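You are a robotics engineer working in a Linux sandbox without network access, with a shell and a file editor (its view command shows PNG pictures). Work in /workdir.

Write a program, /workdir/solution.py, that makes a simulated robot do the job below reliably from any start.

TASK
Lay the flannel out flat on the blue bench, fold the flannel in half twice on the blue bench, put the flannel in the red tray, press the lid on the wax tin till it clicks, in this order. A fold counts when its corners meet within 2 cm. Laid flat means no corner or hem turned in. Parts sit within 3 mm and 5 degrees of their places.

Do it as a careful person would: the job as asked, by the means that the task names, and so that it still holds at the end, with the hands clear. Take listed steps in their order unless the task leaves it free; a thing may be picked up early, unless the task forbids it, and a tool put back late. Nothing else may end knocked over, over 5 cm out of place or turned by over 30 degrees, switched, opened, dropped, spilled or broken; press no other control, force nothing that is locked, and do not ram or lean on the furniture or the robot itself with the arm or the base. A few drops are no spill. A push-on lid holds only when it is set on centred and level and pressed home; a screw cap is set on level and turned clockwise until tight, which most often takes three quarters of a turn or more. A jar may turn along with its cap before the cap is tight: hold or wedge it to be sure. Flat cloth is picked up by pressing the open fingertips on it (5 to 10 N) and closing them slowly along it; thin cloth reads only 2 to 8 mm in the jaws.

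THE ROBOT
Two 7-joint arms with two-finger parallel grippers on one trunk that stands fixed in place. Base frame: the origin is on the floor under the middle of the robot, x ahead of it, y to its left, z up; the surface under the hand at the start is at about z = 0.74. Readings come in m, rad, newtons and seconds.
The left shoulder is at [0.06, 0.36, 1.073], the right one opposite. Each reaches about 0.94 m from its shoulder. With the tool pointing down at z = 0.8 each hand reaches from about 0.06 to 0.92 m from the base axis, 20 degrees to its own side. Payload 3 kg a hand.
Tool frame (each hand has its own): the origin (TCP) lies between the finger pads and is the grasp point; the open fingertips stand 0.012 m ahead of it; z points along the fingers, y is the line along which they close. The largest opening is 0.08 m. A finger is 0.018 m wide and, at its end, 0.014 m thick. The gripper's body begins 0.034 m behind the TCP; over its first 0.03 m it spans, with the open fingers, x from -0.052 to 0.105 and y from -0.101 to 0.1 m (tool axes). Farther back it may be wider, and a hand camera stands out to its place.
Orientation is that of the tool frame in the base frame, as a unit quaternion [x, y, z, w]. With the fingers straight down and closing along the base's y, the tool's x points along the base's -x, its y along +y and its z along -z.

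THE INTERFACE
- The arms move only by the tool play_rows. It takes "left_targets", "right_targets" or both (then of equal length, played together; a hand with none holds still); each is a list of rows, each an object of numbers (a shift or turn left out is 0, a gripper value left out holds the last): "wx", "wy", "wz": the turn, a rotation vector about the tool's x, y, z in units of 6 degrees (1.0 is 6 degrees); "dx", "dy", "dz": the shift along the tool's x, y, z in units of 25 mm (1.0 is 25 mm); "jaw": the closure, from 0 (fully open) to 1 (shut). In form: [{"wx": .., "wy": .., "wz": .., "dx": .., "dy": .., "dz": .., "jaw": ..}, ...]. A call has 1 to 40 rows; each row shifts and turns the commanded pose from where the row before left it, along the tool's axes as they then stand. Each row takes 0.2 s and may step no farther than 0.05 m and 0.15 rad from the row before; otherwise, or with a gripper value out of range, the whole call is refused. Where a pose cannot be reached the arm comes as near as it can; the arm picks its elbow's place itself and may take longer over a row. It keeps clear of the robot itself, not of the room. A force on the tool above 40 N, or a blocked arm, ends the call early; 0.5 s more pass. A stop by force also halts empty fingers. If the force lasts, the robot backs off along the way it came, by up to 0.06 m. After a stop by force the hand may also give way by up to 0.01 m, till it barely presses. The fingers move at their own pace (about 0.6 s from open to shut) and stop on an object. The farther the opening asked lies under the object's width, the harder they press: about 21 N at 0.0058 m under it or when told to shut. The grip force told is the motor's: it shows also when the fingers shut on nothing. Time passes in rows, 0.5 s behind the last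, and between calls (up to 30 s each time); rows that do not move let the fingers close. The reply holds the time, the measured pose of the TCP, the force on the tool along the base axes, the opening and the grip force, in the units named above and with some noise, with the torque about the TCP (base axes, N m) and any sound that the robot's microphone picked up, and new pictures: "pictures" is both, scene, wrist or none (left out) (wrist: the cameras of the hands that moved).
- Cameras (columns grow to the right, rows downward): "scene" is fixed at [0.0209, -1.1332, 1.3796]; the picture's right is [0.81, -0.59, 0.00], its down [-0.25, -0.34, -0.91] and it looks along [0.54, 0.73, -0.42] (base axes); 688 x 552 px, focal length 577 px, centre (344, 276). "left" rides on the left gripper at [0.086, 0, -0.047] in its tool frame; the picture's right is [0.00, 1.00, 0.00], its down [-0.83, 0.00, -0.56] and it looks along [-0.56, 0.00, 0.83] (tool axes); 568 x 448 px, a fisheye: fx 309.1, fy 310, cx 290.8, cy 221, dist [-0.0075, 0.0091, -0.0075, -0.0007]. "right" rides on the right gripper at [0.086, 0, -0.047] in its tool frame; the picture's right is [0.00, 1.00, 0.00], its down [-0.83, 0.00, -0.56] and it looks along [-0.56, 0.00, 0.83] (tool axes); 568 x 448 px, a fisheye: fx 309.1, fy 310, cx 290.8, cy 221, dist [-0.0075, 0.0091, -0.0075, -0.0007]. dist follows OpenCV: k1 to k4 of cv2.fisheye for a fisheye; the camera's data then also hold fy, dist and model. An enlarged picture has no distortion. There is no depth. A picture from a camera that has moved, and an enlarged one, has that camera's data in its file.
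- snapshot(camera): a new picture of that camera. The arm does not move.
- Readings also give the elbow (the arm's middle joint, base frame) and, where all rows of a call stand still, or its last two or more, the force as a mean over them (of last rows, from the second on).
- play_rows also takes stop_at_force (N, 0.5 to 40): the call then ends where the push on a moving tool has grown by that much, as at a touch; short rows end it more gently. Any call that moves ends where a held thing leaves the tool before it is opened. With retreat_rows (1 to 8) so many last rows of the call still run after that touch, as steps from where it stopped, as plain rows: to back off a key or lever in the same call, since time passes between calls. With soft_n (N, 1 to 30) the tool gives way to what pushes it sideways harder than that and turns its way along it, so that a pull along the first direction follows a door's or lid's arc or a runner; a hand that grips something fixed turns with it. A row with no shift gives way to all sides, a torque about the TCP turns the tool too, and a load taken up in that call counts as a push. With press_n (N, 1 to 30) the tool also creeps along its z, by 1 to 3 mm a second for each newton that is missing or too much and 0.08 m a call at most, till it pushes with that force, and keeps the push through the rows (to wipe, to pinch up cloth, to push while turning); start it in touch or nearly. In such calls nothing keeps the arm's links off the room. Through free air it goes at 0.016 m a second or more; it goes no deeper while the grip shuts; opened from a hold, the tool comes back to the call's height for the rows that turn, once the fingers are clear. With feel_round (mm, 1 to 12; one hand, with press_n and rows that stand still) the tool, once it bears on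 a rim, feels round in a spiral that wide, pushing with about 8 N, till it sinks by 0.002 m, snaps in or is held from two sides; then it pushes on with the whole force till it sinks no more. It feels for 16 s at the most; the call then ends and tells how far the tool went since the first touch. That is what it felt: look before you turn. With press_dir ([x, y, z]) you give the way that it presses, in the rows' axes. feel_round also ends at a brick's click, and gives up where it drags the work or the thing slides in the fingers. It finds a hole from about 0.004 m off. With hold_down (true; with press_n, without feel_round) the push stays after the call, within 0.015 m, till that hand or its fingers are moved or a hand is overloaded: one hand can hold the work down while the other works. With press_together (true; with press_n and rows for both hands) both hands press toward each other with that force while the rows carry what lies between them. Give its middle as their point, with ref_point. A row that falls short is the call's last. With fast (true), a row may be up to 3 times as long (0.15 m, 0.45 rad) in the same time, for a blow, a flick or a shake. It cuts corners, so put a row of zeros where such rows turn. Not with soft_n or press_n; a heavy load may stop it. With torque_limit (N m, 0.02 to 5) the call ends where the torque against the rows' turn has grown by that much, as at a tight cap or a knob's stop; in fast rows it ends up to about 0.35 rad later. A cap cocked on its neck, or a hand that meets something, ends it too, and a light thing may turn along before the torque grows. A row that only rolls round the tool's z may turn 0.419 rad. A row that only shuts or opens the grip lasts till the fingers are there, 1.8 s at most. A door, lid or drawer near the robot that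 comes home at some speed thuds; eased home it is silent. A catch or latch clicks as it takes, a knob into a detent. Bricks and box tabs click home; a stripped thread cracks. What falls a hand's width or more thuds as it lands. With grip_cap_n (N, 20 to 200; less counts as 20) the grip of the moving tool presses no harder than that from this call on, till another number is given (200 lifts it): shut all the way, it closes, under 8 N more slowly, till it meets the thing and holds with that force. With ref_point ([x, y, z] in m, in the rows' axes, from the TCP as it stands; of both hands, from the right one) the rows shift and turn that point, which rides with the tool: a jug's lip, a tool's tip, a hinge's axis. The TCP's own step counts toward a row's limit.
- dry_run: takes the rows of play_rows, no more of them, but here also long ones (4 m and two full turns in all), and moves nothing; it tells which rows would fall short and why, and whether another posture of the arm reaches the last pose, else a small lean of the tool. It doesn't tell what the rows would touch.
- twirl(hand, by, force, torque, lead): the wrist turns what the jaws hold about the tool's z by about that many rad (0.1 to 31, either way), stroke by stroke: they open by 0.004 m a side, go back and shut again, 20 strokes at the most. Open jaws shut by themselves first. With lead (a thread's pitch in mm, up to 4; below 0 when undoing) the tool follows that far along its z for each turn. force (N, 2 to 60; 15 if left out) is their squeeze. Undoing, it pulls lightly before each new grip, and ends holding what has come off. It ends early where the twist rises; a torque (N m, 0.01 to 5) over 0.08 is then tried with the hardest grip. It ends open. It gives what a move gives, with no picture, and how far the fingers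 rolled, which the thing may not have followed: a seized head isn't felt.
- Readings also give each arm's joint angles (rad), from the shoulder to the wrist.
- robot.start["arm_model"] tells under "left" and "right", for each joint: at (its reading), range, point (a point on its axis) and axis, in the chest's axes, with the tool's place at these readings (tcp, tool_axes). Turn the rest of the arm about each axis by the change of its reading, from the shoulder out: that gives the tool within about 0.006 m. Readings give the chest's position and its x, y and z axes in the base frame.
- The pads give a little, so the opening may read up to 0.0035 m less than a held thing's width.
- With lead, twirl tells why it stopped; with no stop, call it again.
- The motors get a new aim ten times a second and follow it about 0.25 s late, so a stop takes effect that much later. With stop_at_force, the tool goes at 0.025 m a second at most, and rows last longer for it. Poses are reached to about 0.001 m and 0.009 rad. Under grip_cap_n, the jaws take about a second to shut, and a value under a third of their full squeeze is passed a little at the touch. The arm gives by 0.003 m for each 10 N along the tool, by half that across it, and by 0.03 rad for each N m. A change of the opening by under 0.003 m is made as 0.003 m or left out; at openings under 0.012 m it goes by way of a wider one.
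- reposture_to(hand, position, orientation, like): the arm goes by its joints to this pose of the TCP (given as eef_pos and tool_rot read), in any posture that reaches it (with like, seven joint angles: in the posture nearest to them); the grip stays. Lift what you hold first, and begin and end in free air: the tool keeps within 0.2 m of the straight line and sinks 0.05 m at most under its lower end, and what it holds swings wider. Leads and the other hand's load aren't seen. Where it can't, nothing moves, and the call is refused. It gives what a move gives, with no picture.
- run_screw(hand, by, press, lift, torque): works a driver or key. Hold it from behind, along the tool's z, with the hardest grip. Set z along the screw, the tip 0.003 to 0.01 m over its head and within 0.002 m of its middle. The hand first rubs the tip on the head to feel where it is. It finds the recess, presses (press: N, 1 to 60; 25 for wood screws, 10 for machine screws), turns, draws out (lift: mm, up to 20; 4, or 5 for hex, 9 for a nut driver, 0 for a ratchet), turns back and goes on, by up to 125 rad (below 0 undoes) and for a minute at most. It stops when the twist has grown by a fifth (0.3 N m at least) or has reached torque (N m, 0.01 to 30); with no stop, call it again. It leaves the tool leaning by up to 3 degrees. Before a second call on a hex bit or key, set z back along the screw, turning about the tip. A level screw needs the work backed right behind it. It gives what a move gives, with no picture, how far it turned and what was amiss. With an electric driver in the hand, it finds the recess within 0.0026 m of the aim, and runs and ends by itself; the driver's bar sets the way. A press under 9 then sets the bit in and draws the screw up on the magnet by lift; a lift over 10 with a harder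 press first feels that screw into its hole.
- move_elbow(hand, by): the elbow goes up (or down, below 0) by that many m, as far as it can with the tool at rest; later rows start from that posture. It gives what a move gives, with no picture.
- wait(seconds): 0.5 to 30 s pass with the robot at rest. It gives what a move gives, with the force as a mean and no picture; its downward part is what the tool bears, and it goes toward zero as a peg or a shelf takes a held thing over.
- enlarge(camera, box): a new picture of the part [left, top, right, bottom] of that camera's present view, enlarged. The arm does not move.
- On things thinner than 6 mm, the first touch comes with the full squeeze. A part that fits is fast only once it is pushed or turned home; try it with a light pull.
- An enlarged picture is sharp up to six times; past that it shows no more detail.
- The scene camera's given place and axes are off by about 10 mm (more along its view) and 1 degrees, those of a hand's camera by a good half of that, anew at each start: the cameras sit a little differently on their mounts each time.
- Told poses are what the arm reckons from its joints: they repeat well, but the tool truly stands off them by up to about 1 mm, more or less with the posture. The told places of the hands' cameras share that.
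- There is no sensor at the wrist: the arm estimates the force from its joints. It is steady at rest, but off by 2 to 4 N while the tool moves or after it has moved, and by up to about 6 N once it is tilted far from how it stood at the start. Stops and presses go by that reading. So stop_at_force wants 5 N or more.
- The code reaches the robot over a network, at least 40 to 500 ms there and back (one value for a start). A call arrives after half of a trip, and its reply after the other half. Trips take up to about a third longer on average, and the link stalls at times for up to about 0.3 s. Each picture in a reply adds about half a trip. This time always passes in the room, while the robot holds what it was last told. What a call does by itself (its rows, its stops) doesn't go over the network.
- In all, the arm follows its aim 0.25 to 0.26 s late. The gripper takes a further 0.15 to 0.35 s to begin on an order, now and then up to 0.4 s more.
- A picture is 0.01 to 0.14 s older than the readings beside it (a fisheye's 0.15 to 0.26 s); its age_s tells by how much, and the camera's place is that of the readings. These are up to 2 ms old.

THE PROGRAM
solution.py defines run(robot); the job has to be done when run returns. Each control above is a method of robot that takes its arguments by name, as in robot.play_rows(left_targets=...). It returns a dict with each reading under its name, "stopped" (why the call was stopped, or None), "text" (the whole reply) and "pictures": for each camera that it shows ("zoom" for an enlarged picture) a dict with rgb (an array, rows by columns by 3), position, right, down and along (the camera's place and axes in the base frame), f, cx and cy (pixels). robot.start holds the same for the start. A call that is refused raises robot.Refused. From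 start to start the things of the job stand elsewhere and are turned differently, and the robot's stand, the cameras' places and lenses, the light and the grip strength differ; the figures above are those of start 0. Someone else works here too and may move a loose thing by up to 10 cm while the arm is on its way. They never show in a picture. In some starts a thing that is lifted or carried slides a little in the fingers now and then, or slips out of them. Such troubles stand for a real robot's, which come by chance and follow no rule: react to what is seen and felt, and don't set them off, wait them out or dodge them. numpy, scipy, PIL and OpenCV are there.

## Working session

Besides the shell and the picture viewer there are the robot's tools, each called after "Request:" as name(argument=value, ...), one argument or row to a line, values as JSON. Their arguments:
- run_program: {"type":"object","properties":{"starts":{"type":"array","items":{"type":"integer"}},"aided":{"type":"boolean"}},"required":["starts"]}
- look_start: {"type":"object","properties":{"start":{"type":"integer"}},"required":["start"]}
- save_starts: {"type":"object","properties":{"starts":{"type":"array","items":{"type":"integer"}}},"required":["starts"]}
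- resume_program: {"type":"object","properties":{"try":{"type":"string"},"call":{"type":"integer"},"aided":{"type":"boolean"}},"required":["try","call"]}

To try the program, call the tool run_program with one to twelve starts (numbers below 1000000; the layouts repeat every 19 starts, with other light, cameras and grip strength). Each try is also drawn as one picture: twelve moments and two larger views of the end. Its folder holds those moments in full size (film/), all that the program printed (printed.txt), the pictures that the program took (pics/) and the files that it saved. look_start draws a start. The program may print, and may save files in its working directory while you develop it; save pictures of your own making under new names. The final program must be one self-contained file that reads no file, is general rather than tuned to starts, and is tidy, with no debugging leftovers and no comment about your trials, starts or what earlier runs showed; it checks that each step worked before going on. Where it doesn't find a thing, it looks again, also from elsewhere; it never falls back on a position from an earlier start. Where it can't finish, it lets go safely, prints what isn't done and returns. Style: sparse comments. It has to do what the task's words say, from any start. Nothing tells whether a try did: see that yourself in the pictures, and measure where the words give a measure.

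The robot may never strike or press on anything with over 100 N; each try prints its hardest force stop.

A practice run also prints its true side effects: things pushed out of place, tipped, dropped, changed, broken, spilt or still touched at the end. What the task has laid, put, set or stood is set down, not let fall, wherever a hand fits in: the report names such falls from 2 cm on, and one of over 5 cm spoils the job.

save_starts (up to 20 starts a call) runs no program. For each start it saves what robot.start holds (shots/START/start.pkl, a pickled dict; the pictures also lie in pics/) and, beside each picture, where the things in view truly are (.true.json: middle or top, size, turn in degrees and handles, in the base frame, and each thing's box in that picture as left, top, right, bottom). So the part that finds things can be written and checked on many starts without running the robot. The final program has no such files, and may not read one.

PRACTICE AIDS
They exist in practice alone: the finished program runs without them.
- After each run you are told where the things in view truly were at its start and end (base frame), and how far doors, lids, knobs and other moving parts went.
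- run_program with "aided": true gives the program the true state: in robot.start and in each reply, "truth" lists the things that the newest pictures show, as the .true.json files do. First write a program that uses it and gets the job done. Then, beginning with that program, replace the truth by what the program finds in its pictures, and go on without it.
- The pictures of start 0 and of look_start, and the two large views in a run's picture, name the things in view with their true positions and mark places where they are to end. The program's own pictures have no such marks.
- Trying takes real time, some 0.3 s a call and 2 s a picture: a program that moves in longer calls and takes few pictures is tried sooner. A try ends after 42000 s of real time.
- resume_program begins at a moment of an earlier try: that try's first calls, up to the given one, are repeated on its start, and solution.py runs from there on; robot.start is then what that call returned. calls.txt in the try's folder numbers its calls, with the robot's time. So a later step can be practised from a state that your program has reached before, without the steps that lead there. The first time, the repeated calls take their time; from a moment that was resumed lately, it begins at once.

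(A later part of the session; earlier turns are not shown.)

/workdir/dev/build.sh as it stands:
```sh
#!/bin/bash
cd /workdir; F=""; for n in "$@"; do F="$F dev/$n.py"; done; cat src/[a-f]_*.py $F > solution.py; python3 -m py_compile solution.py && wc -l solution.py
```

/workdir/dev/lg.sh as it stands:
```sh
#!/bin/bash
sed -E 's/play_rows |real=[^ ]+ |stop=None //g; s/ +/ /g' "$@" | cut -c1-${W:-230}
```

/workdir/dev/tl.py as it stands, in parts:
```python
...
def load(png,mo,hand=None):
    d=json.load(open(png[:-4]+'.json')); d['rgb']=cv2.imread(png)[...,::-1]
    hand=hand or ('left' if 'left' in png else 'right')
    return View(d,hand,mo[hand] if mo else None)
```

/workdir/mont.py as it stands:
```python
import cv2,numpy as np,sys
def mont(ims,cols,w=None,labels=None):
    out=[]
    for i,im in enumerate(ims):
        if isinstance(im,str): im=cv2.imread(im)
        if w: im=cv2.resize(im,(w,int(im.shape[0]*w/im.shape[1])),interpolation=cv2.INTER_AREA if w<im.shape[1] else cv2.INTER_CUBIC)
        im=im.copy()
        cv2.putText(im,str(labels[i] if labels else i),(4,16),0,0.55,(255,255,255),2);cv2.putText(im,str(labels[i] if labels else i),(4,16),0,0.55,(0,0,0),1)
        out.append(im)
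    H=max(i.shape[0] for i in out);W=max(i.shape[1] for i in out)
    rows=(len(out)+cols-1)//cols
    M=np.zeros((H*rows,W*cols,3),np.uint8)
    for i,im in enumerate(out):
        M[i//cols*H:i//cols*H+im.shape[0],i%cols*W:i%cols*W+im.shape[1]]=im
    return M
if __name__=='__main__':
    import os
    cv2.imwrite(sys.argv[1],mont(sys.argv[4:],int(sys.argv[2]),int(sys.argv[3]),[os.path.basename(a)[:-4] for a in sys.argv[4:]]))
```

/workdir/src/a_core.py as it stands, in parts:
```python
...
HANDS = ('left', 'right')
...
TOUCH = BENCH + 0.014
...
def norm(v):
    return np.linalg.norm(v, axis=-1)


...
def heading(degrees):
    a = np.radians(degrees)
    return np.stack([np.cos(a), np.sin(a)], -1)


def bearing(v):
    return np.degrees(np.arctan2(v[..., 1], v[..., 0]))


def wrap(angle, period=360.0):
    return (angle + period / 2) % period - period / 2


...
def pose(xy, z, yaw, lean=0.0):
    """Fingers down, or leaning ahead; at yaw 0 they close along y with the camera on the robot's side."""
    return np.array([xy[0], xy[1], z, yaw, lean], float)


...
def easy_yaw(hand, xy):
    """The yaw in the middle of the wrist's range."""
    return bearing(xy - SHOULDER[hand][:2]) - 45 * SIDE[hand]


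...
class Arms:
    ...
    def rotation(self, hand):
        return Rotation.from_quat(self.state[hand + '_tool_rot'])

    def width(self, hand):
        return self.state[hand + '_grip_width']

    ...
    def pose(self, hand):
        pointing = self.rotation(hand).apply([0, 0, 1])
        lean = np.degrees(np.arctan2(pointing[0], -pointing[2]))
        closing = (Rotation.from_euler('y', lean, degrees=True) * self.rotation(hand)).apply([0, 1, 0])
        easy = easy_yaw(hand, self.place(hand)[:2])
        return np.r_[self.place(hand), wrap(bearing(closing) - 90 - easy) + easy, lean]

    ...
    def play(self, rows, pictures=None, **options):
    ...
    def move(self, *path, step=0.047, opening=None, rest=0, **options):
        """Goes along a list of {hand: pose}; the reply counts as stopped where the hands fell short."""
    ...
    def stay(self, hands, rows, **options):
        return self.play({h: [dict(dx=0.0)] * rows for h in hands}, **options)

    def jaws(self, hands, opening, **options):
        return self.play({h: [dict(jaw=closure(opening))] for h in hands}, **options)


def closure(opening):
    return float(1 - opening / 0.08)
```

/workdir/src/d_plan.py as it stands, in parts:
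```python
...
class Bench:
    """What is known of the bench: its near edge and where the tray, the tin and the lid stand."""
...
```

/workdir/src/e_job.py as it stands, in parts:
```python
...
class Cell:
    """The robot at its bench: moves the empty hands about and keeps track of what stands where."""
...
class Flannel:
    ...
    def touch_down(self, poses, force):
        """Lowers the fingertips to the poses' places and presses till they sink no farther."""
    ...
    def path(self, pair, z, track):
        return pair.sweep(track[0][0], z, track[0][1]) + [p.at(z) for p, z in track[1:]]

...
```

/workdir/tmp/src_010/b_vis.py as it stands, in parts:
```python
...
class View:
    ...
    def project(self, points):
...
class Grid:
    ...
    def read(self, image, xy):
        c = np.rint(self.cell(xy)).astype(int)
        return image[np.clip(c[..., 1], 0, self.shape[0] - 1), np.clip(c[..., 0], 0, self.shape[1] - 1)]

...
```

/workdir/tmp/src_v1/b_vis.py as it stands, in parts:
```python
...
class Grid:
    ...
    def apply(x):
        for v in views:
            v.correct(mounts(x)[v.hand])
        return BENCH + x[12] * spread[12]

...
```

View /workdir/tmp/m.png

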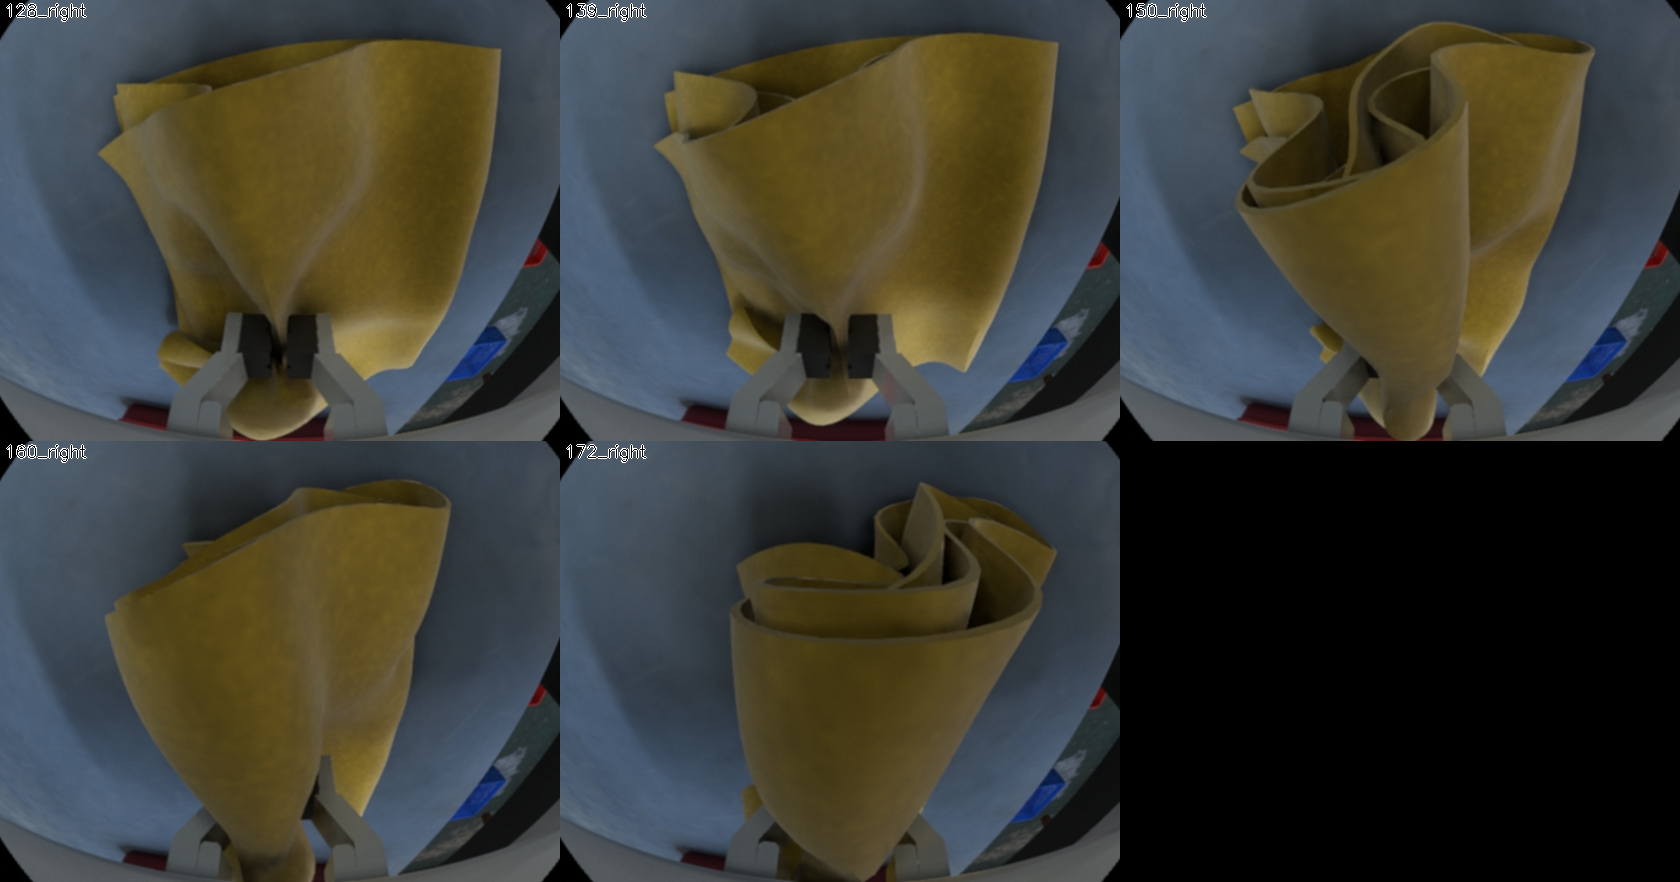

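```bash
cd /workdir; cat > dev/xl.py <<'E'
def setup(robot):
    cell = Cell(robot)
    cell.bench = Bench(0.36)
    return cell, Flannel(cell)


def tell(f, what):
    t = f.arms.truth['flannel']
    c = np.array(t['own_corners'])
    gaps = np.sort(norm(c[:, None, :2] - c[None, :, :2])[np.triu_indices(4, 1)])
    print('X', what, 'gaps', gaps.round(3), c.round(3).tolist(), t['lies_open'], t['top_z'], 'w', [f.arms.width(h) for h in HANDS])
    return c


def sweep_shut(f, inward, opening, force=6):
    """inward: {hand: xy direction from the outer to the inner finger}"""
    arms = f.arms
    n = int(opening / 0.004)
    rows = {}
    for h, d in inward.items():
        dy = float(np.sign(arms.rotation(h).inv().apply(np.r_[d, 0])[1]) * (opening - 0.004) / 2 / n / 0.025)
        rows[h] = [dict(jaw=closure(opening * max(1 - (k + 1) / n, 0)), dy=dy * (k > 0)) for k in range(n + 1)]
    arms.play(rows, grip_cap_n=200)
    arms.jaws(list(inward), 0, grip_cap_n=30)


def straddle(f, edges, opening=0.05, inside=0.032, force=6, yaws=None):
    """edges: {hand: (point on the edge, inward direction)}"""
    arms = f.arms
    def P(z):
        return {h: pose(p + d * (inside - opening / 2), z, wrap(bearing(d) - 90 - easy_yaw(h, p), 180) + easy_yaw(h, p) if yaws is None else yaws[h]) for h, (p, d) in edges.items()}
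    arms.move(P(TOUCH + 0.1), P(TOUCH + 0.05), P(TOUCH + 0.02), P(TOUCH + 0.012), opening=opening)
    f.touch_down(P(TOUCH), force)
    sweep_shut(f, {h: d for h, (p, d) in edges.items()}, opening)
    arms.stay(list(edges), 1, pictures='wrist')
    tell(f, 'shut')
E
cat > dev/x2.py <<'E'
def run(robot):
    cell, f = setup(robot)
    arms = f.arms
    arms.move({'left': pose([0.45, -0.05], 0.95, -90), 'right': pose([0.5, -0.42], 1.0, 90)})
    straddle(f, {'left': (np.array([0.411, -0.105]), heading(0))}, yaws={'left': -90})
    p = arms.pose('left')
    L = lambda x, y, z: {'left': pose([x, y], TOUCH + z, -90)}
    arms.move(L(p[0] + 0.003, p[1], 0.03), L(p[0] + 0.03, p[1], 0.09), L(p[0] + 0.08, p[1], 0.14), L(p[0] + 0.1, p[1], 0.2), step=0.03, rest=1, pictures='both')
    tell(f, 'lifted')
    x = 0.55 - 0.0825 + 0.03
    arms.move(L(x + 0.12, 0.23, 0.2), L(x + 0.125, 0.23, 0.16), rest=2, pictures='both')
    tell(f, 'over tray')
    arms.move(*(L(x + d, 0.23, z) for d, z in [(0.12, 0.125), (0.10, 0.095), (0.015, 0.03), (0, 0.012)]), step=0.015, pictures='both')
    tell(f, 'laid')
    arms.jaws(['left'], 0.04)
    arms.move(L(x, 0.23, 0.1), L(0.55, 0.32, 0.25), rest=2, pictures='both')
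    tell(f, 'end')
E
dev/build.sh xl x2
```

```text
1447 solution.py
```

Request:
resume_program(
  try="012_start10",
  call=92,
  aided=true,
)

```text
start 10: the program ran to its end; ended at 227 s after 12 calls; force stops 0; side effects: none; picture: runs/014_start10/film.png
truly, at the start (base frame, m): flannel middle [0.509, -0.075, 0.758], its own corners [[0.52, -0.079, 0.741], [0.603, -0.141, 0.741], [0.531, -0.194, 0.741], [0.388, 0.031, 0.741]], 32% lying open; blue bench top [0.698, -0.2, 0.74], turned -90.0 degrees; red tray top [0.55, 0.23, 0.744], turned -90.0 degrees; wax tin middle [0.478, -0.474, 0.753], turned 95.0 degrees; wax tin lid middle [0.632, -0.371, 0.746], turned -74.0 degrees; red tray middle [0.55, 0.23, 0.755], turned -90.0 degrees
truly, at the end (base frame, m): flannel middle [0.543, 0.23, 0.753], its own corners [[0.58, 0.145, 0.745], [0.629, 0.161, 0.759], [0.628, 0.149, 0.745], [0.604, 0.148, 0.745]], 26% lying open; blue bench top [0.698, -0.2, 0.74], turned -90.0 degrees; red tray top [0.55, 0.23, 0.744], turned -90.0 degrees; wax tin middle [0.478, -0.474, 0.753], turned 95.0 degrees; wax tin lid middle [0.632, -0.371, 0.746], turned -74.0 degrees; red tray middle [0.55, 0.23, 0.755], turned -90.0 degrees
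X shut gaps [0.002 0.011 0.013 0.014 0.021 0.022] [[0.554, -0.181, 0.741], [0.576, -0.185, 0.749], [0.574, -0.186, 0.741], [0.564, -0.177, 0.741]] 0.24 0.78 w [0.008, 0.0448]
X lifted gaps [0.007 0.014 0.015 0.018 0.023 0.029] [[0.513, -0.165, 0.799], [0.542, -0.161, 0.79], [0.53, -0.17, 0.792], [0.519, -0.162, 0.798]] 0.06 0.963 w [0.004, 0.0448]
X over tray gaps [0.009 0.017 0.018 0.022 0.028 0.035] [[0.59, 0.171, 0.764], [0.625, 0.175, 0.756], [0.611, 0.165, 0.757], [0.597, 0.176, 0.763]] 0.07 0.928 w [0.004, 0.0448]
X laid gaps [0.011 0.024 0.024 0.027 0.048 0.05 ] [[0.579, 0.145, 0.745], [0.627, 0.16, 0.759], [0.627, 0.149, 0.745], [0.603, 0.148, 0.745]] 0.23 0.783 w [0.004, 0.0448]
X end gaps [0.012 0.024 0.024 0.028 0.048 0.052] [[0.58, 0.145, 0.745], [0.629, 0.161, 0.759], [0.628, 0.149, 0.745], [0.604, 0.148, 0.745]] 0.26 0.781 w [0.04, 0.0448]
```

```bash
cd /workdir; d=$(ls -d runs/* | tail -1); python3 mont.py tmp/m.png 4 460 $(ls $d/pics/*.png | grep -v right | tail -9)
```

```text
(no output)
```

View /workdir/tmp/m.png

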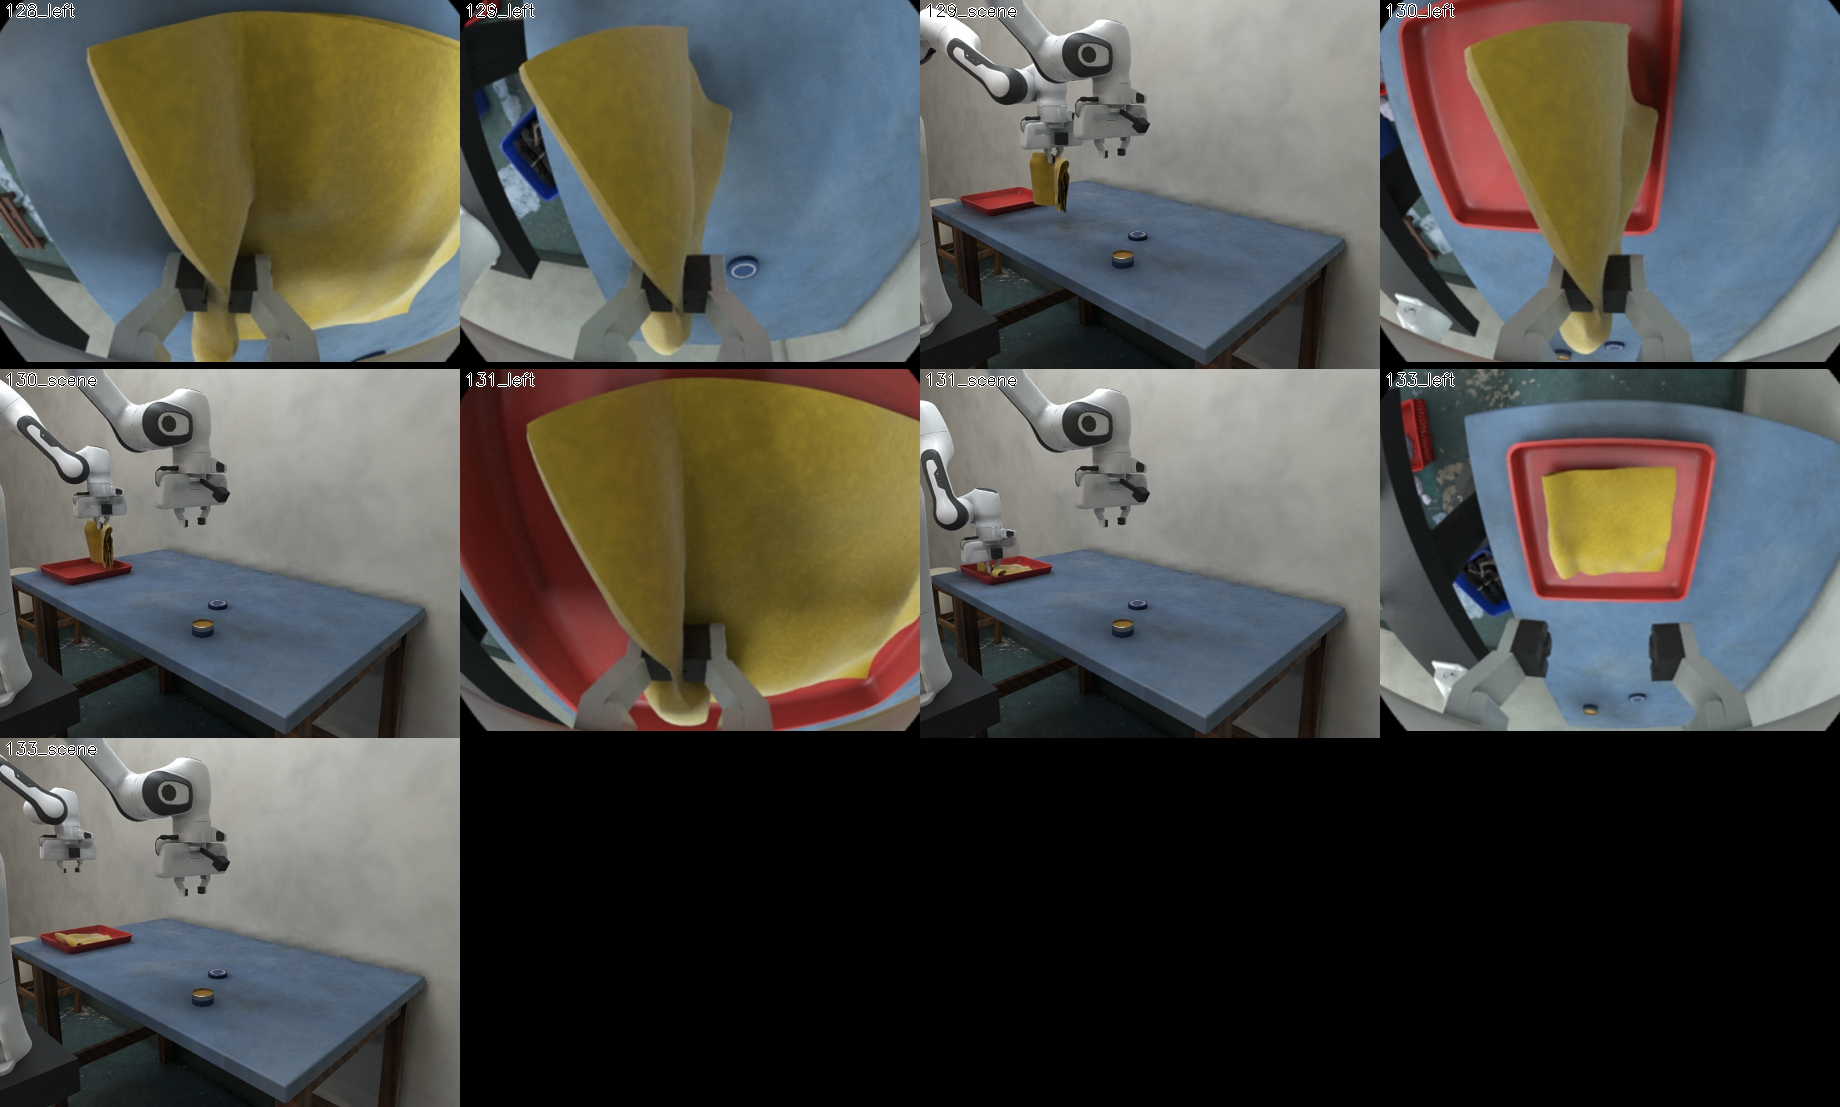

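```bash
cd /workdir; for s in 4 11 0; do echo == $s; grep -E "TRUE|^STAGE|^HOLD|^LAY|^#.*\] +\[" runs/012_start$s/log.txt | awk '/TRUE/{t=$0} /^STAGE/{print $4, t} /^LAY/{print "     ",substr($0,1,60)}' | tail -14 | cut -c1-150; done; python3 - <<'E'
import cv2,glob,sys
sys.path.insert(0,'.')
from mont import mont
ims=[];lab=[]
for s,box in ((4,(380,0,560,130)),(11,(400,230,560,360)),(0,(160,220,320,340))):
    for f in sorted(glob.glob(f'runs/012_start{s}/d[0-9]*.png'))[2:]:
        im=cv2.imread(f); x0,y0,x1,y1=box; ims.append(im[y0:y0+150,x0-60:x0+120]); lab.append(f'{s} '+f[-11:-4])
cv2.imwrite('tmp/m.png',mont(ims,8,240,lab))
E
```

```text
== 4
      LAY way -1  [ 0.314 -0.084] 0 from [ 0.794 -0.084]
38     TRUE [[0.645, 0.081, 0.741], [0.604, -0.243, 0.749], [0.276, -0.212, 0.743], [0.348, 0.079, 0.741]] 0.96 0.755
      LAY way 1 edge [ 0.614 -0.084] 0 from [ 0.21  -0.084]
58     TRUE [[0.623, 0.086, 0.741], [0.623, -0.249, 0.743], [0.287, -0.251, 0.743], [0.306, 0.06, 0.764]] 1.0 0.764
      LAY way 1 edge [ 0.614 -0.084] 0 from [ 0.21  -0.084]
77     TRUE [[0.627, 0.085, 0.741], [0.625, -0.249, 0.742], [0.289, -0.249, 0.743], [0.307, 0.066, 0.765]] 0.98 0.765
      LAY way -1  [ 0.308 -0.084] 0 from [ 0.788 -0.084]
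95     TRUE [[0.64, 0.078, 0.741], [0.606, -0.252, 0.743], [0.272, -0.219, 0.742], [0.338, 0.088, 0.741]] 0.98 0.756
      LAY way 1 edge [ 0.614 -0.084] 0 from [ 0.21  -0.084]
114     TRUE [[0.624, 0.084, 0.741], [0.624, -0.249, 0.743], [0.288, -0.251, 0.742], [0.302, 0.071, 0.763]] 1.0 0.763
      LAY way 1 edge [ 0.614 -0.084] 0 from [ 0.21  -0.084]
134     TRUE [[0.625, 0.087, 0.741], [0.625, -0.247, 0.742], [0.29, -0.251, 0.742], [0.3, 0.072, 0.762]] 0.98 0.762
148     TRUE [[0.625, 0.078, 0.741], [0.605, -0.257, 0.742], [0.277, -0.24, 0.742], [0.305, 0.071, 0.753]] 0.98 0.753
      LAY way -1  [ 0.308 -0.084] 0 from [ 0.788 -0.084]
== 11
31     TRUE [[0.552, -0.066, 0.741], [0.777, -0.304, 0.741], [0.597, -0.129, 0.746], [0.726, 0.124, 0.746]] 0.49 0.765
      LAY way -1  [ 0.412 -0.096] 0 from [ 0.892 -0.096]
49     TRUE [[0.398, 0.07, 0.741], [0.401, -0.264, 0.741], [0.735, -0.258, 0.741], [0.704, 0.064, 0.741]] 1.0 0.754
      LAY way -1  [ 0.448 -0.108] 4 from [ 0.8869 -0.0773]
68     TRUE [[0.403, 0.054, 0.741], [0.43, -0.278, 0.741], [0.764, -0.248, 0.741], [0.708, 0.071, 0.741]] 1.0 0.754
      LAY way 1 edge [ 0.712 -0.09 ] 0 from [ 0.308 -0.09 ]
87     TRUE [[0.38, 0.074, 0.741], [0.411, -0.256, 0.741], [0.744, -0.222, 0.741], [0.684, 0.061, 0.741]] 0.97 0.756
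      LAY way -1  [ 0.448 -0.108] 4 from [ 0.8869 -0.0773]
104     TRUE [[0.403, 0.057, 0.741], [0.426, -0.276, 0.741], [0.76, -0.252, 0.741], [0.711, 0.068, 0.741]] 1.0 0.753
      LAY way -1  [ 0.448 -0.108] 4 from [ 0.8869 -0.0773]
121     TRUE [[0.397, 0.054, 0.741], [0.426, -0.279, 0.741], [0.76, -0.245, 0.741], [0.698, 0.075, 0.741]] 0.99 0.753
      LAY way 1 edge [ 0.712 -0.09 ] 0 from [ 0.308 -0.09 ]
141     TRUE [[0.379, 0.072, 0.741], [0.407, -0.258, 0.741], [0.685, -0.23, 0.741], [0.678, 0.064, 0.741]] 0.94 0.76
      LAY way -1  [ 0.448 -0.108] 4 from [ 0.8869 -0.0773]
== 0
20     TRUE [[0.338, 0.122, 0.741], [0.385, -0.171, 0.741], [0.544, -0.172, 0.743], [0.558, 0.082, 0.744]] 0.7 0.772
32     TRUE [[0.337, 0.124, 0.741], [0.379, -0.17, 0.741], [0.543, -0.173, 0.743], [0.554, 0.08, 0.743]] 0.7 0.777
      LAY way -1  [ 0.35 -0.06] 0 from [ 0.8  -0.06]
50     TRUE [[0.335, 0.107, 0.741], [0.38, -0.222, 0.744], [0.621, -0.247, 0.743], [0.63, 0.077, 0.753]] 0.88 0.764
      LAY way 1 edge [ 0.632 -0.06 ] 0 from [ 0.21 -0.06]
69     TRUE [[0.305, 0.111, 0.741], [0.308, -0.223, 0.741], [0.644, -0.219, 0.741], [0.619, 0.099, 0.752]] 0.99 0.752
      LAY way -1  [ 0.332 -0.06 ] 0 from [ 0.802 -0.06 ]
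88     TRUE [[0.322, 0.105, 0.741], [0.322, -0.23, 0.741], [0.659, -0.229, 0.741], [0.642, 0.085, 0.753]] 1.0 0.753
104     TRUE [[0.318, 0.09, 0.741], [0.321, -0.226, 0.741], [0.654, -0.236, 0.741], [0.636, 0.082, 0.753]] 0.99 0.753
      LAY way -1  [ 0.35 -0.06] 0 from [ 0.8  -0.06]
125     TRUE [[0.316, 0.105, 0.742], [0.317, -0.229, 0.741], [0.654, -0.229, 0.741], [0.638, 0.087, 0.753]] 1.0 0.753
      LAY way -1  [ 0.332 -0.06 ] 0 from [ 0.802 -0.06 ]
143     TRUE [[0.303, -0.204, 0.742], [0.638, -0.229, 0.741], [0.66, 0.104, 0.741], [0.343, 0.11, 0.752]] 1.0 0.752
      LAY way 1 edge [ 0.632 -0.06 ] 0 from [ 0.21 -0.06]
```

View /workdir/tmp/m.png

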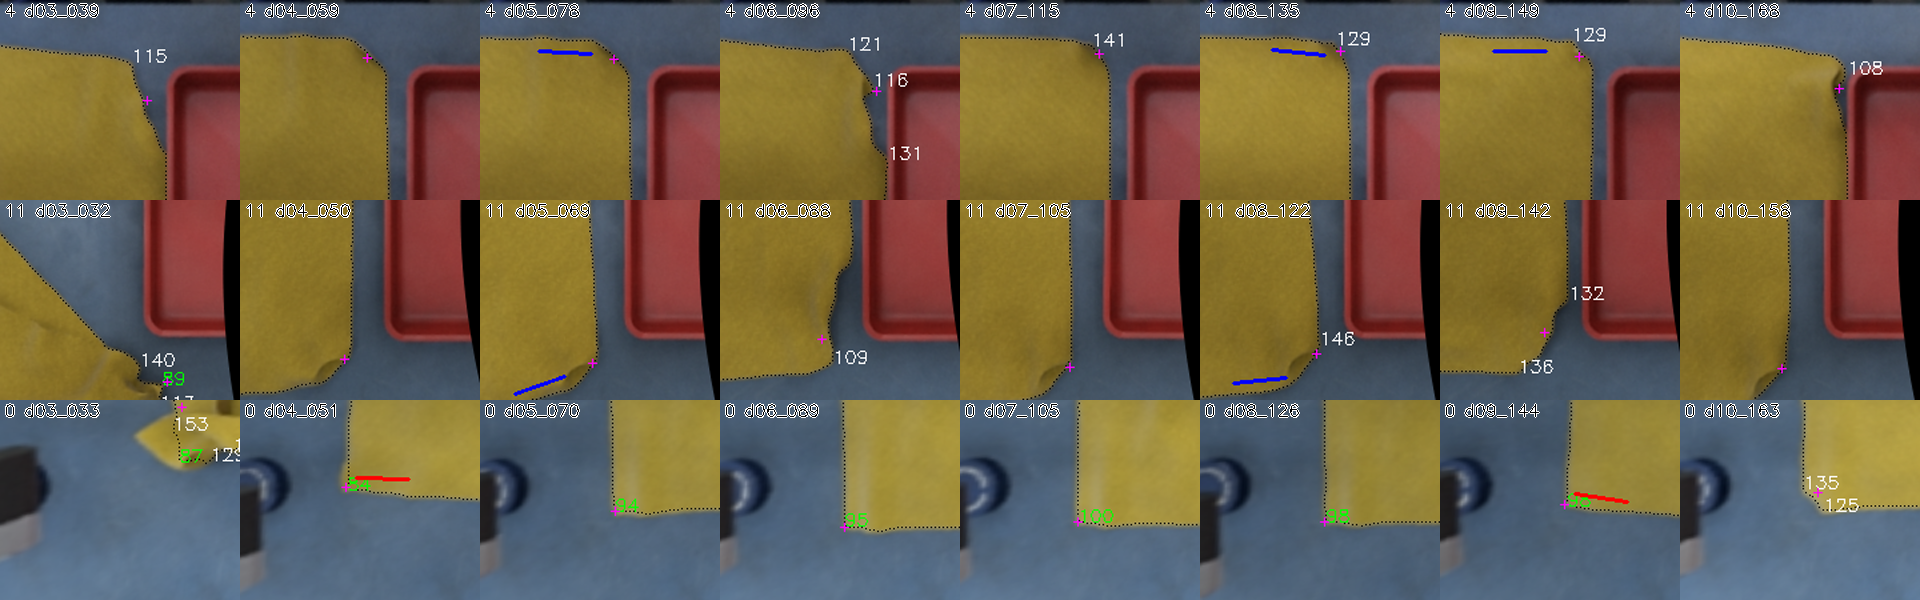

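```bash
cd /workdir; cat dev/tl.py; ls runs/012_start4/pics | head -8; cat runs/012_start4/pics/$(ls runs/012_start4/pics | grep left.json | tail -1) | head -c 600; ls runs/012_start4/pics | grep left.png | tr '\n' ' '
```

```text
import os,sys,json,glob
os.chdir('/workdir/tmp')
for f in sorted(glob.glob('/workdir/src/[a-e]_*.py')): exec(compile(open(f).read(),f,'exec'))
sys.path.insert(0,'..'); from mont import mont
L=pickle.load(open('layouts.pkl','rb'))
def load(png,mo,hand=None):
    d=json.load(open(png[:-4]+'.json')); d['rgb']=cv2.imread(png)[...,::-1]
    hand=hand or ('left' if 'left' in png else 'right')
    return View(d,hand,mo[hand] if mo else None)
000_left.json
000_left.png
000_right.json
000_right.png
000_scene.json
000_scene.png
001_left.json
001_left.png
{"position": [0.3135, 0.1994, 1.1868], "right": [-0.0009, 1.0, -0.0054], "down": [0.8274, 0.0038, 0.5616], "along": [0.5616, -0.004, -0.8274], "f": 309.1, "cx": 290.8, "cy": 221.0, "fy": 310.0, "dist": [-0.0075, 0.0091, -0.0075, -0.0007], "model": "fisheye", "age_s": 0.192}000_left.png 001_left.png 002_left.png 004_left.png 007_left.png 021_left.png 025_left.png 027_left.png 042_left.png 050_left.png 053_left.png 069_left.png 076_left.png 079_left.png 092_left.png 099_left.png 102_left.png 114_left.png 121_left.png 123_left.png 136_left.png 142_left.png 145_left.png 157_left.png 164_left.png 167_left.png 180_left.png 182_left.png 194_left.png 200_left.png 201_left.png 
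```

```bash
cd /workdir; cat > dev/zc.py <<'E'
import sys
exec(open('/workdir/dev/tl.py').read())
# zc.py run x y [n]: crops round a point in the closest pictures
ims=[];lab=[]
for spec in sys.argv[1:]:
    run,x,y,lo,hi=spec.split(',')
    d=f'/workdir/runs/{run}'; mo=pickle.load(open(d+'/cal.pkl','rb'))[0] if os.path.exists(d+'/cal.pkl') else None
    c=[]
    for f in sorted(glob.glob(d+'/pics/*t.png')):
        n=int(os.path.basename(f)[:3])
        if not int(lo)<=n<=int(hi): continue
        v=load(f,mo); p=np.array([float(x),float(y),0.745]); uv=v.project(p)
        if 30<uv[0]<538 and 30<uv[1]<330: c.append((norm(v.place-p),f,v,uv))
    for dist,f,v,uv in sorted(c,key=lambda a:a[0])[:4]:
        r=int(310*0.05/dist); im=cv2.getRectSubPix(v.rgb[...,::-1].copy(),(2*r,2*r),tuple(map(float,uv)))
        ims.append(im); lab.append(run[4:]+' '+os.path.basename(f)[:-4])
cv2.imwrite('/workdir/tmp/m.png',mont(ims,4,400,lab))
E
python3 dev/zc.py 012_start4,0.305,0.068,76,170 012_start11,0.705,0.065,60,175 012_start0,0.64,0.09,85,165
```

```text
(no output)
```

View /workdir/tmp/m.png

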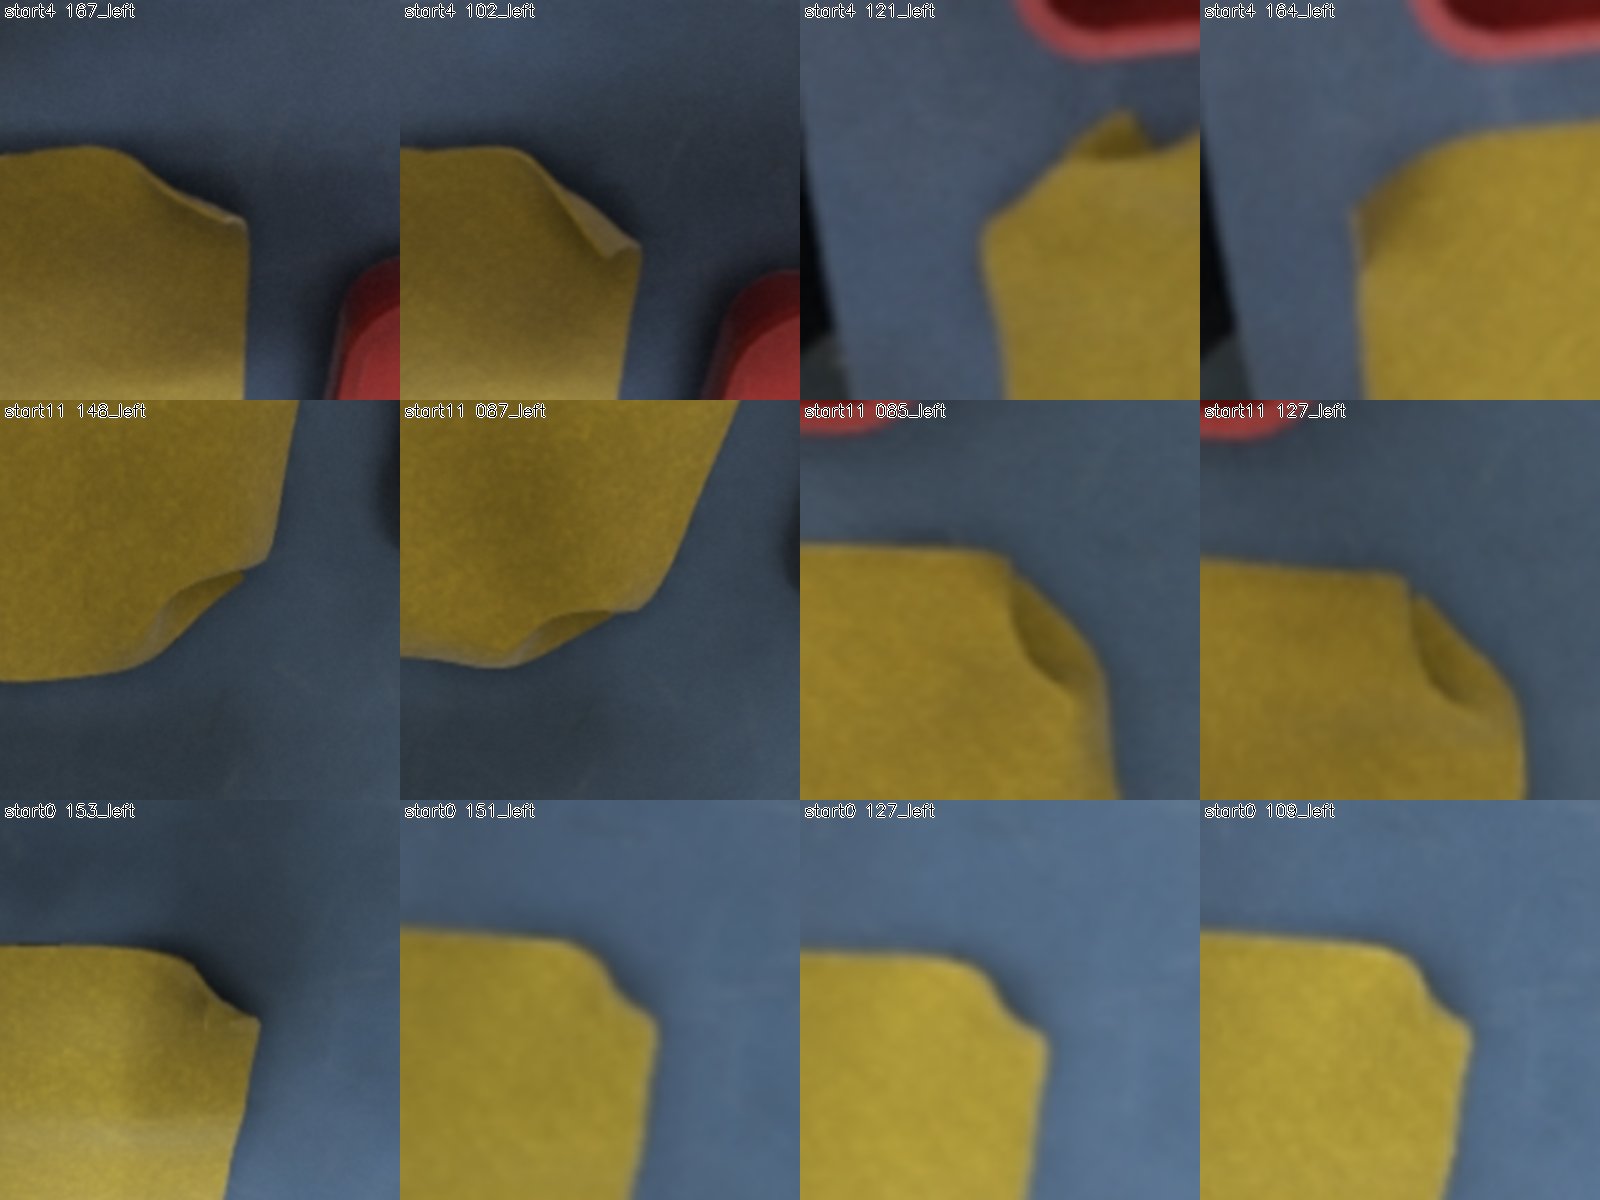

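```bash
cd /workdir; python3 - <<'E'
import cv2,glob,sys
sys.path.insert(0,'.')
from mont import mont
ims=[];lab=[]
for s,ks in ((0,(0,1,2,3)),(11,(0,1,2,3)),(4,(0,1,2,3))):
    fs=sorted(glob.glob(f'runs/012_start{s}/d[0-9]*.png'))
    for k in ks:
        im=cv2.imread(fs[k]); ims.append(im[20:460,120:520]); lab.append(f'{s} '+fs[k][-11:-4])
cv2.imwrite('tmp/m.png',mont(ims,4,440,lab))
E
for s in 0 11 4; do echo == $s; grep -E "^#|TAUT|HOLD" runs/012_start$s/log.txt | head -38 | sed -E 's/stop=stopped[^[]*l:/STOP l:/; s/ r:.*//' | W=120 dev/lg.sh | grep -vE "w0.04[45]|dry"; done
```

```text
== 0
HOLD rim (array([0.3874, 0.0291]), array([1., 0.])) (array([ 0.4474, -0.1429]), array([1., 0.])) 19.2306723756613 0.1821
#11 t=20.0 l:[ 0.3896 0.0224 0.7552 -89.8381 0.0807] F[0.9, -0.5, 9.4] w0.0027 g16.5
#12 t=20.9 l:[ 0.3894 0.0242 0.777 -90.1623 -0.0814] F[0.0, 0.0, 1.4] w0.0025 g16.3
#13 t=21.8 l:[ 0.3894 0.0237 0.7771 -90.3243 -0.0817] F[-0.9, 0.4, 0.6] w0.0025 g16.2
#14 t=24.8 l:[ 0.5499 -0.0159 1.1237 -109.1244 -0.1598] F[-1.5, -1.4, 1.3] w0.0025 g16.4
#15 t=27.0 STOP l:[ 0.5503 0.0137 1.1234 -108.9647 -0.2531] F[-0.1, -0.4, 2.8] w0.0025 g16.6
TAUT 0.22700266518259207 0.35 was 0.16833113002240283
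#17 t=30.2 l:[ 0.25 0.0517 1.0775 -109.378 0.2805] F[-0.7, -1.4, -0.4] w0.0025 g16.3
#18 t=34.5 l:[ 0.5649 0.0508 0.7618 -109.2838 0.1326] F[0.5, -0.9, 2.3] w0.0027 g16.5
HOLD hem (array([0.3477, 0.0876]), array([-0.0888, -0.996 ])) (array([0.5693, 0.0764]), array([-0.9683, 0.2499])) 87.094
#27 t=51.2 l:[ 0.3526 0.0867 0.7546 -5.0438 0.229 ] F[-0.8, -0.4, 2.7] w0.0025 g21.3
#28 t=52.2 STOP l:[ 0.3525 0.0868 0.7546 -5.0438 0.229 ] F[0.9, 1.0, 2.5] w0.0025 g21.3
#29 t=53.6 l:[ 0.3535 0.0869 0.763 -5.0438 0.229 ] F[-0.9, 0.9, 0.8] w0.0025 g21.0
#30 t=55.0 l:[ 0.3534 0.0872 0.7659 -5.0438 0.229 ] F[-0.3, -1.1, 2.0] w0.0025 g21.3
HOLD whole (array([ 0.3916, -0.1818]), array([ 1. , -0.0009])) (array([0.3698, 0.1052]), array([ 0.9848, -0.1734])) 4.35
== 11
HOLD rim (array([ 0.4152, -0.0629]), array([0.5 , 0.866])) (array([ 0.5692, -0.1729]), array([0., 1.])) 54.4623222080256
#10 t=22.0 l:[ 0.4211 -0.0672 0.7558 -29.5454 0.0816] F[0.5, 0.0, 5.7] w0.0019 g25.3
#11 t=22.9 l:[ 0.4206 -0.0669 0.7743 -30.0178 0.081 ] F[-1.1, -1.2, -0.9] w0.0017 g25.1
#12 t=24.4 l:[ 0.4203 -0.0668 0.7823 -30.0178 0.081 ] F[-0.8, -0.2, -0.7] w0.0017 g25.2
#13 t=26.9 l:[ 0.4207 -0.0665 0.767 -30.0183 -0.0217] F[-0.4, 0.0, 0.2] w0.0017 g25.1
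HOLD rim (array([ 0.4251, -0.0684]), array([0.5 , 0.866])) (array([ 0.5731, -0.1824]), array([0., 1.])) 52.3940086425982
#23 t=45.0 l:[ 0.4316 -0.0733 0.7551 -30.0179 -0.0297] F[-1.1, -0.2, 8.6] w0.0047 g26.6
#24 t=45.9 l:[ 0.4306 -0.0719 0.7746 -30.0177 -0.2213] F[-1.0, -0.5, -0.3] w0.0047 g26.8
#25 t=51.6 l:[ 0.5491 -0.0148 1.1248 -82.135 0.1505] F[0.1, -0.7, 0.0] w0.0046 g24.8
#26 t=57.2 STOP l:[ 0.5501 0.0985 1.1249 -82.4586 -0.3128] F[-0.7, -4.0, -0.5] w0.0044 g25.5
TAUT 0.3967024703729484 3.75 was 0.17122106788743488
#28 t=59.9 l:[ 0.3396 0.0603 1.0781 -74.3126 0.1827] F[0.5, -2.8, -0.6] w0.0044 g24.9
#29 t=64.3 l:[ 0.7315 0.1125 0.7636 -74.4041 0.0692] F[-0.5, -3.0, 1.4] w0.0044 g25.6
HOLD whole (array([ 0.7588, -0.2745]), array([-0.798 , 0.6027])) (array([ 0.5834, -0.0825]), array([ 0.623 , -0.7822])) 
== 4
HOLD rim (array([0.4173, 0.0403]), array([0.5 , 0.866])) (array([ 0.5213, -0.1377]), array([0., 1.])) 30.296448176238414
#10 t=25.4 l:[ 0.4216 0.0326 0.7542 -29.7965 0.1331] F[-0.8, 3.1, 5.9] w0.0029 g13.8
#11 t=26.6 l:[ 0.4212 0.0342 0.7759 -29.6558 -0.443 ] F[-0.1, -0.6, -1.1] w0.0029 g13.6
#12 t=27.5 l:[ 0.4211 0.034 0.7759 -29.796 -0.4431] F[0.0, -0.6, -1.1] w0.0029 g13.9
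#13 t=30.8 l:[ 0.5488 -0.0067 1.1249 -60.5137 0.2721] F[-0.5, -2.3, -0.8] w0.0029 g14.1
#14 t=35.0 STOP l:[ 0.5481 0.0634 1.1238 -60.669 0.3378] F[-1.0, -5.5, 0.3] w0.0029 g13.4
TAUT 0.32890038005450833 4.75 was 0.18912196028409223
#16 t=38.4 l:[ 0.2514 0.0753 1.0813 -60.1009 -0.313 ] F[-2.0, -1.2, -0.8] w0.0029 g13.7
#17 t=42.9 l:[ 0.5778 0.0771 0.7625 -60.1581 -0.0417] F[-1.8, -2.1, 0.3] w0.0029 g13.3
HOLD hem (array([ 0.4437, -0.137 ]), array([ 0.7853, -0.6191])) (array([0.5979, 0.0223]), array([-0.9248, -0.3804])) -44
#26 t=62.9 l:[ 0.5901 0.0138 0.7567 -67.5711 -0.0322] F[-0.7, 0.0, 6.7] w0.0026 g9.3
#27 t=63.8 l:[ 0.5903 0.0168 0.7742 -67.5709 -0.0315] F[-0.8, 1.4, -1.1] w0.0026 g9.9
#28 t=64.7 l:[ 0.5902 0.0164 0.7746 -67.5711 0.0322] F[-1.7, 1.2, -0.9] w0.0026 g9.5
#29 t=68.1 l:[ 0.5511 -0. 1.1242 -23.6532 -0.3364] F[-1.5, 0.0, -1.1] w0.0026 g9.9
#30 t=69.8 STOP l:[ 0.5506 0.0118 1.1248 -23.6535 -0.3599] F[-1.0, -3.6, -1.2] w0.0026 g9.5
TAUT 0.2250001999999111 3.25 was 0.20036498458866125
#32 t=73.0 l:[ 0.7945 0.0252 1.0801 -23.6748 16.4579] F[-1.5, -0.2, 0.6] w0.0026 g10.3
#33 t=78.1 l:[ 0.3446 0.0242 0.764 -23.5412 -0.2244] F[-2.3, 1.3, 0.4] w0.0026 g10.3
#34 t=79.8 STOP l:[ 0.3452 0.0237 0.7572 -23.5426 -0.2057] F[-0.8, 0.6, 0.8] w0.0026 g9.6
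```

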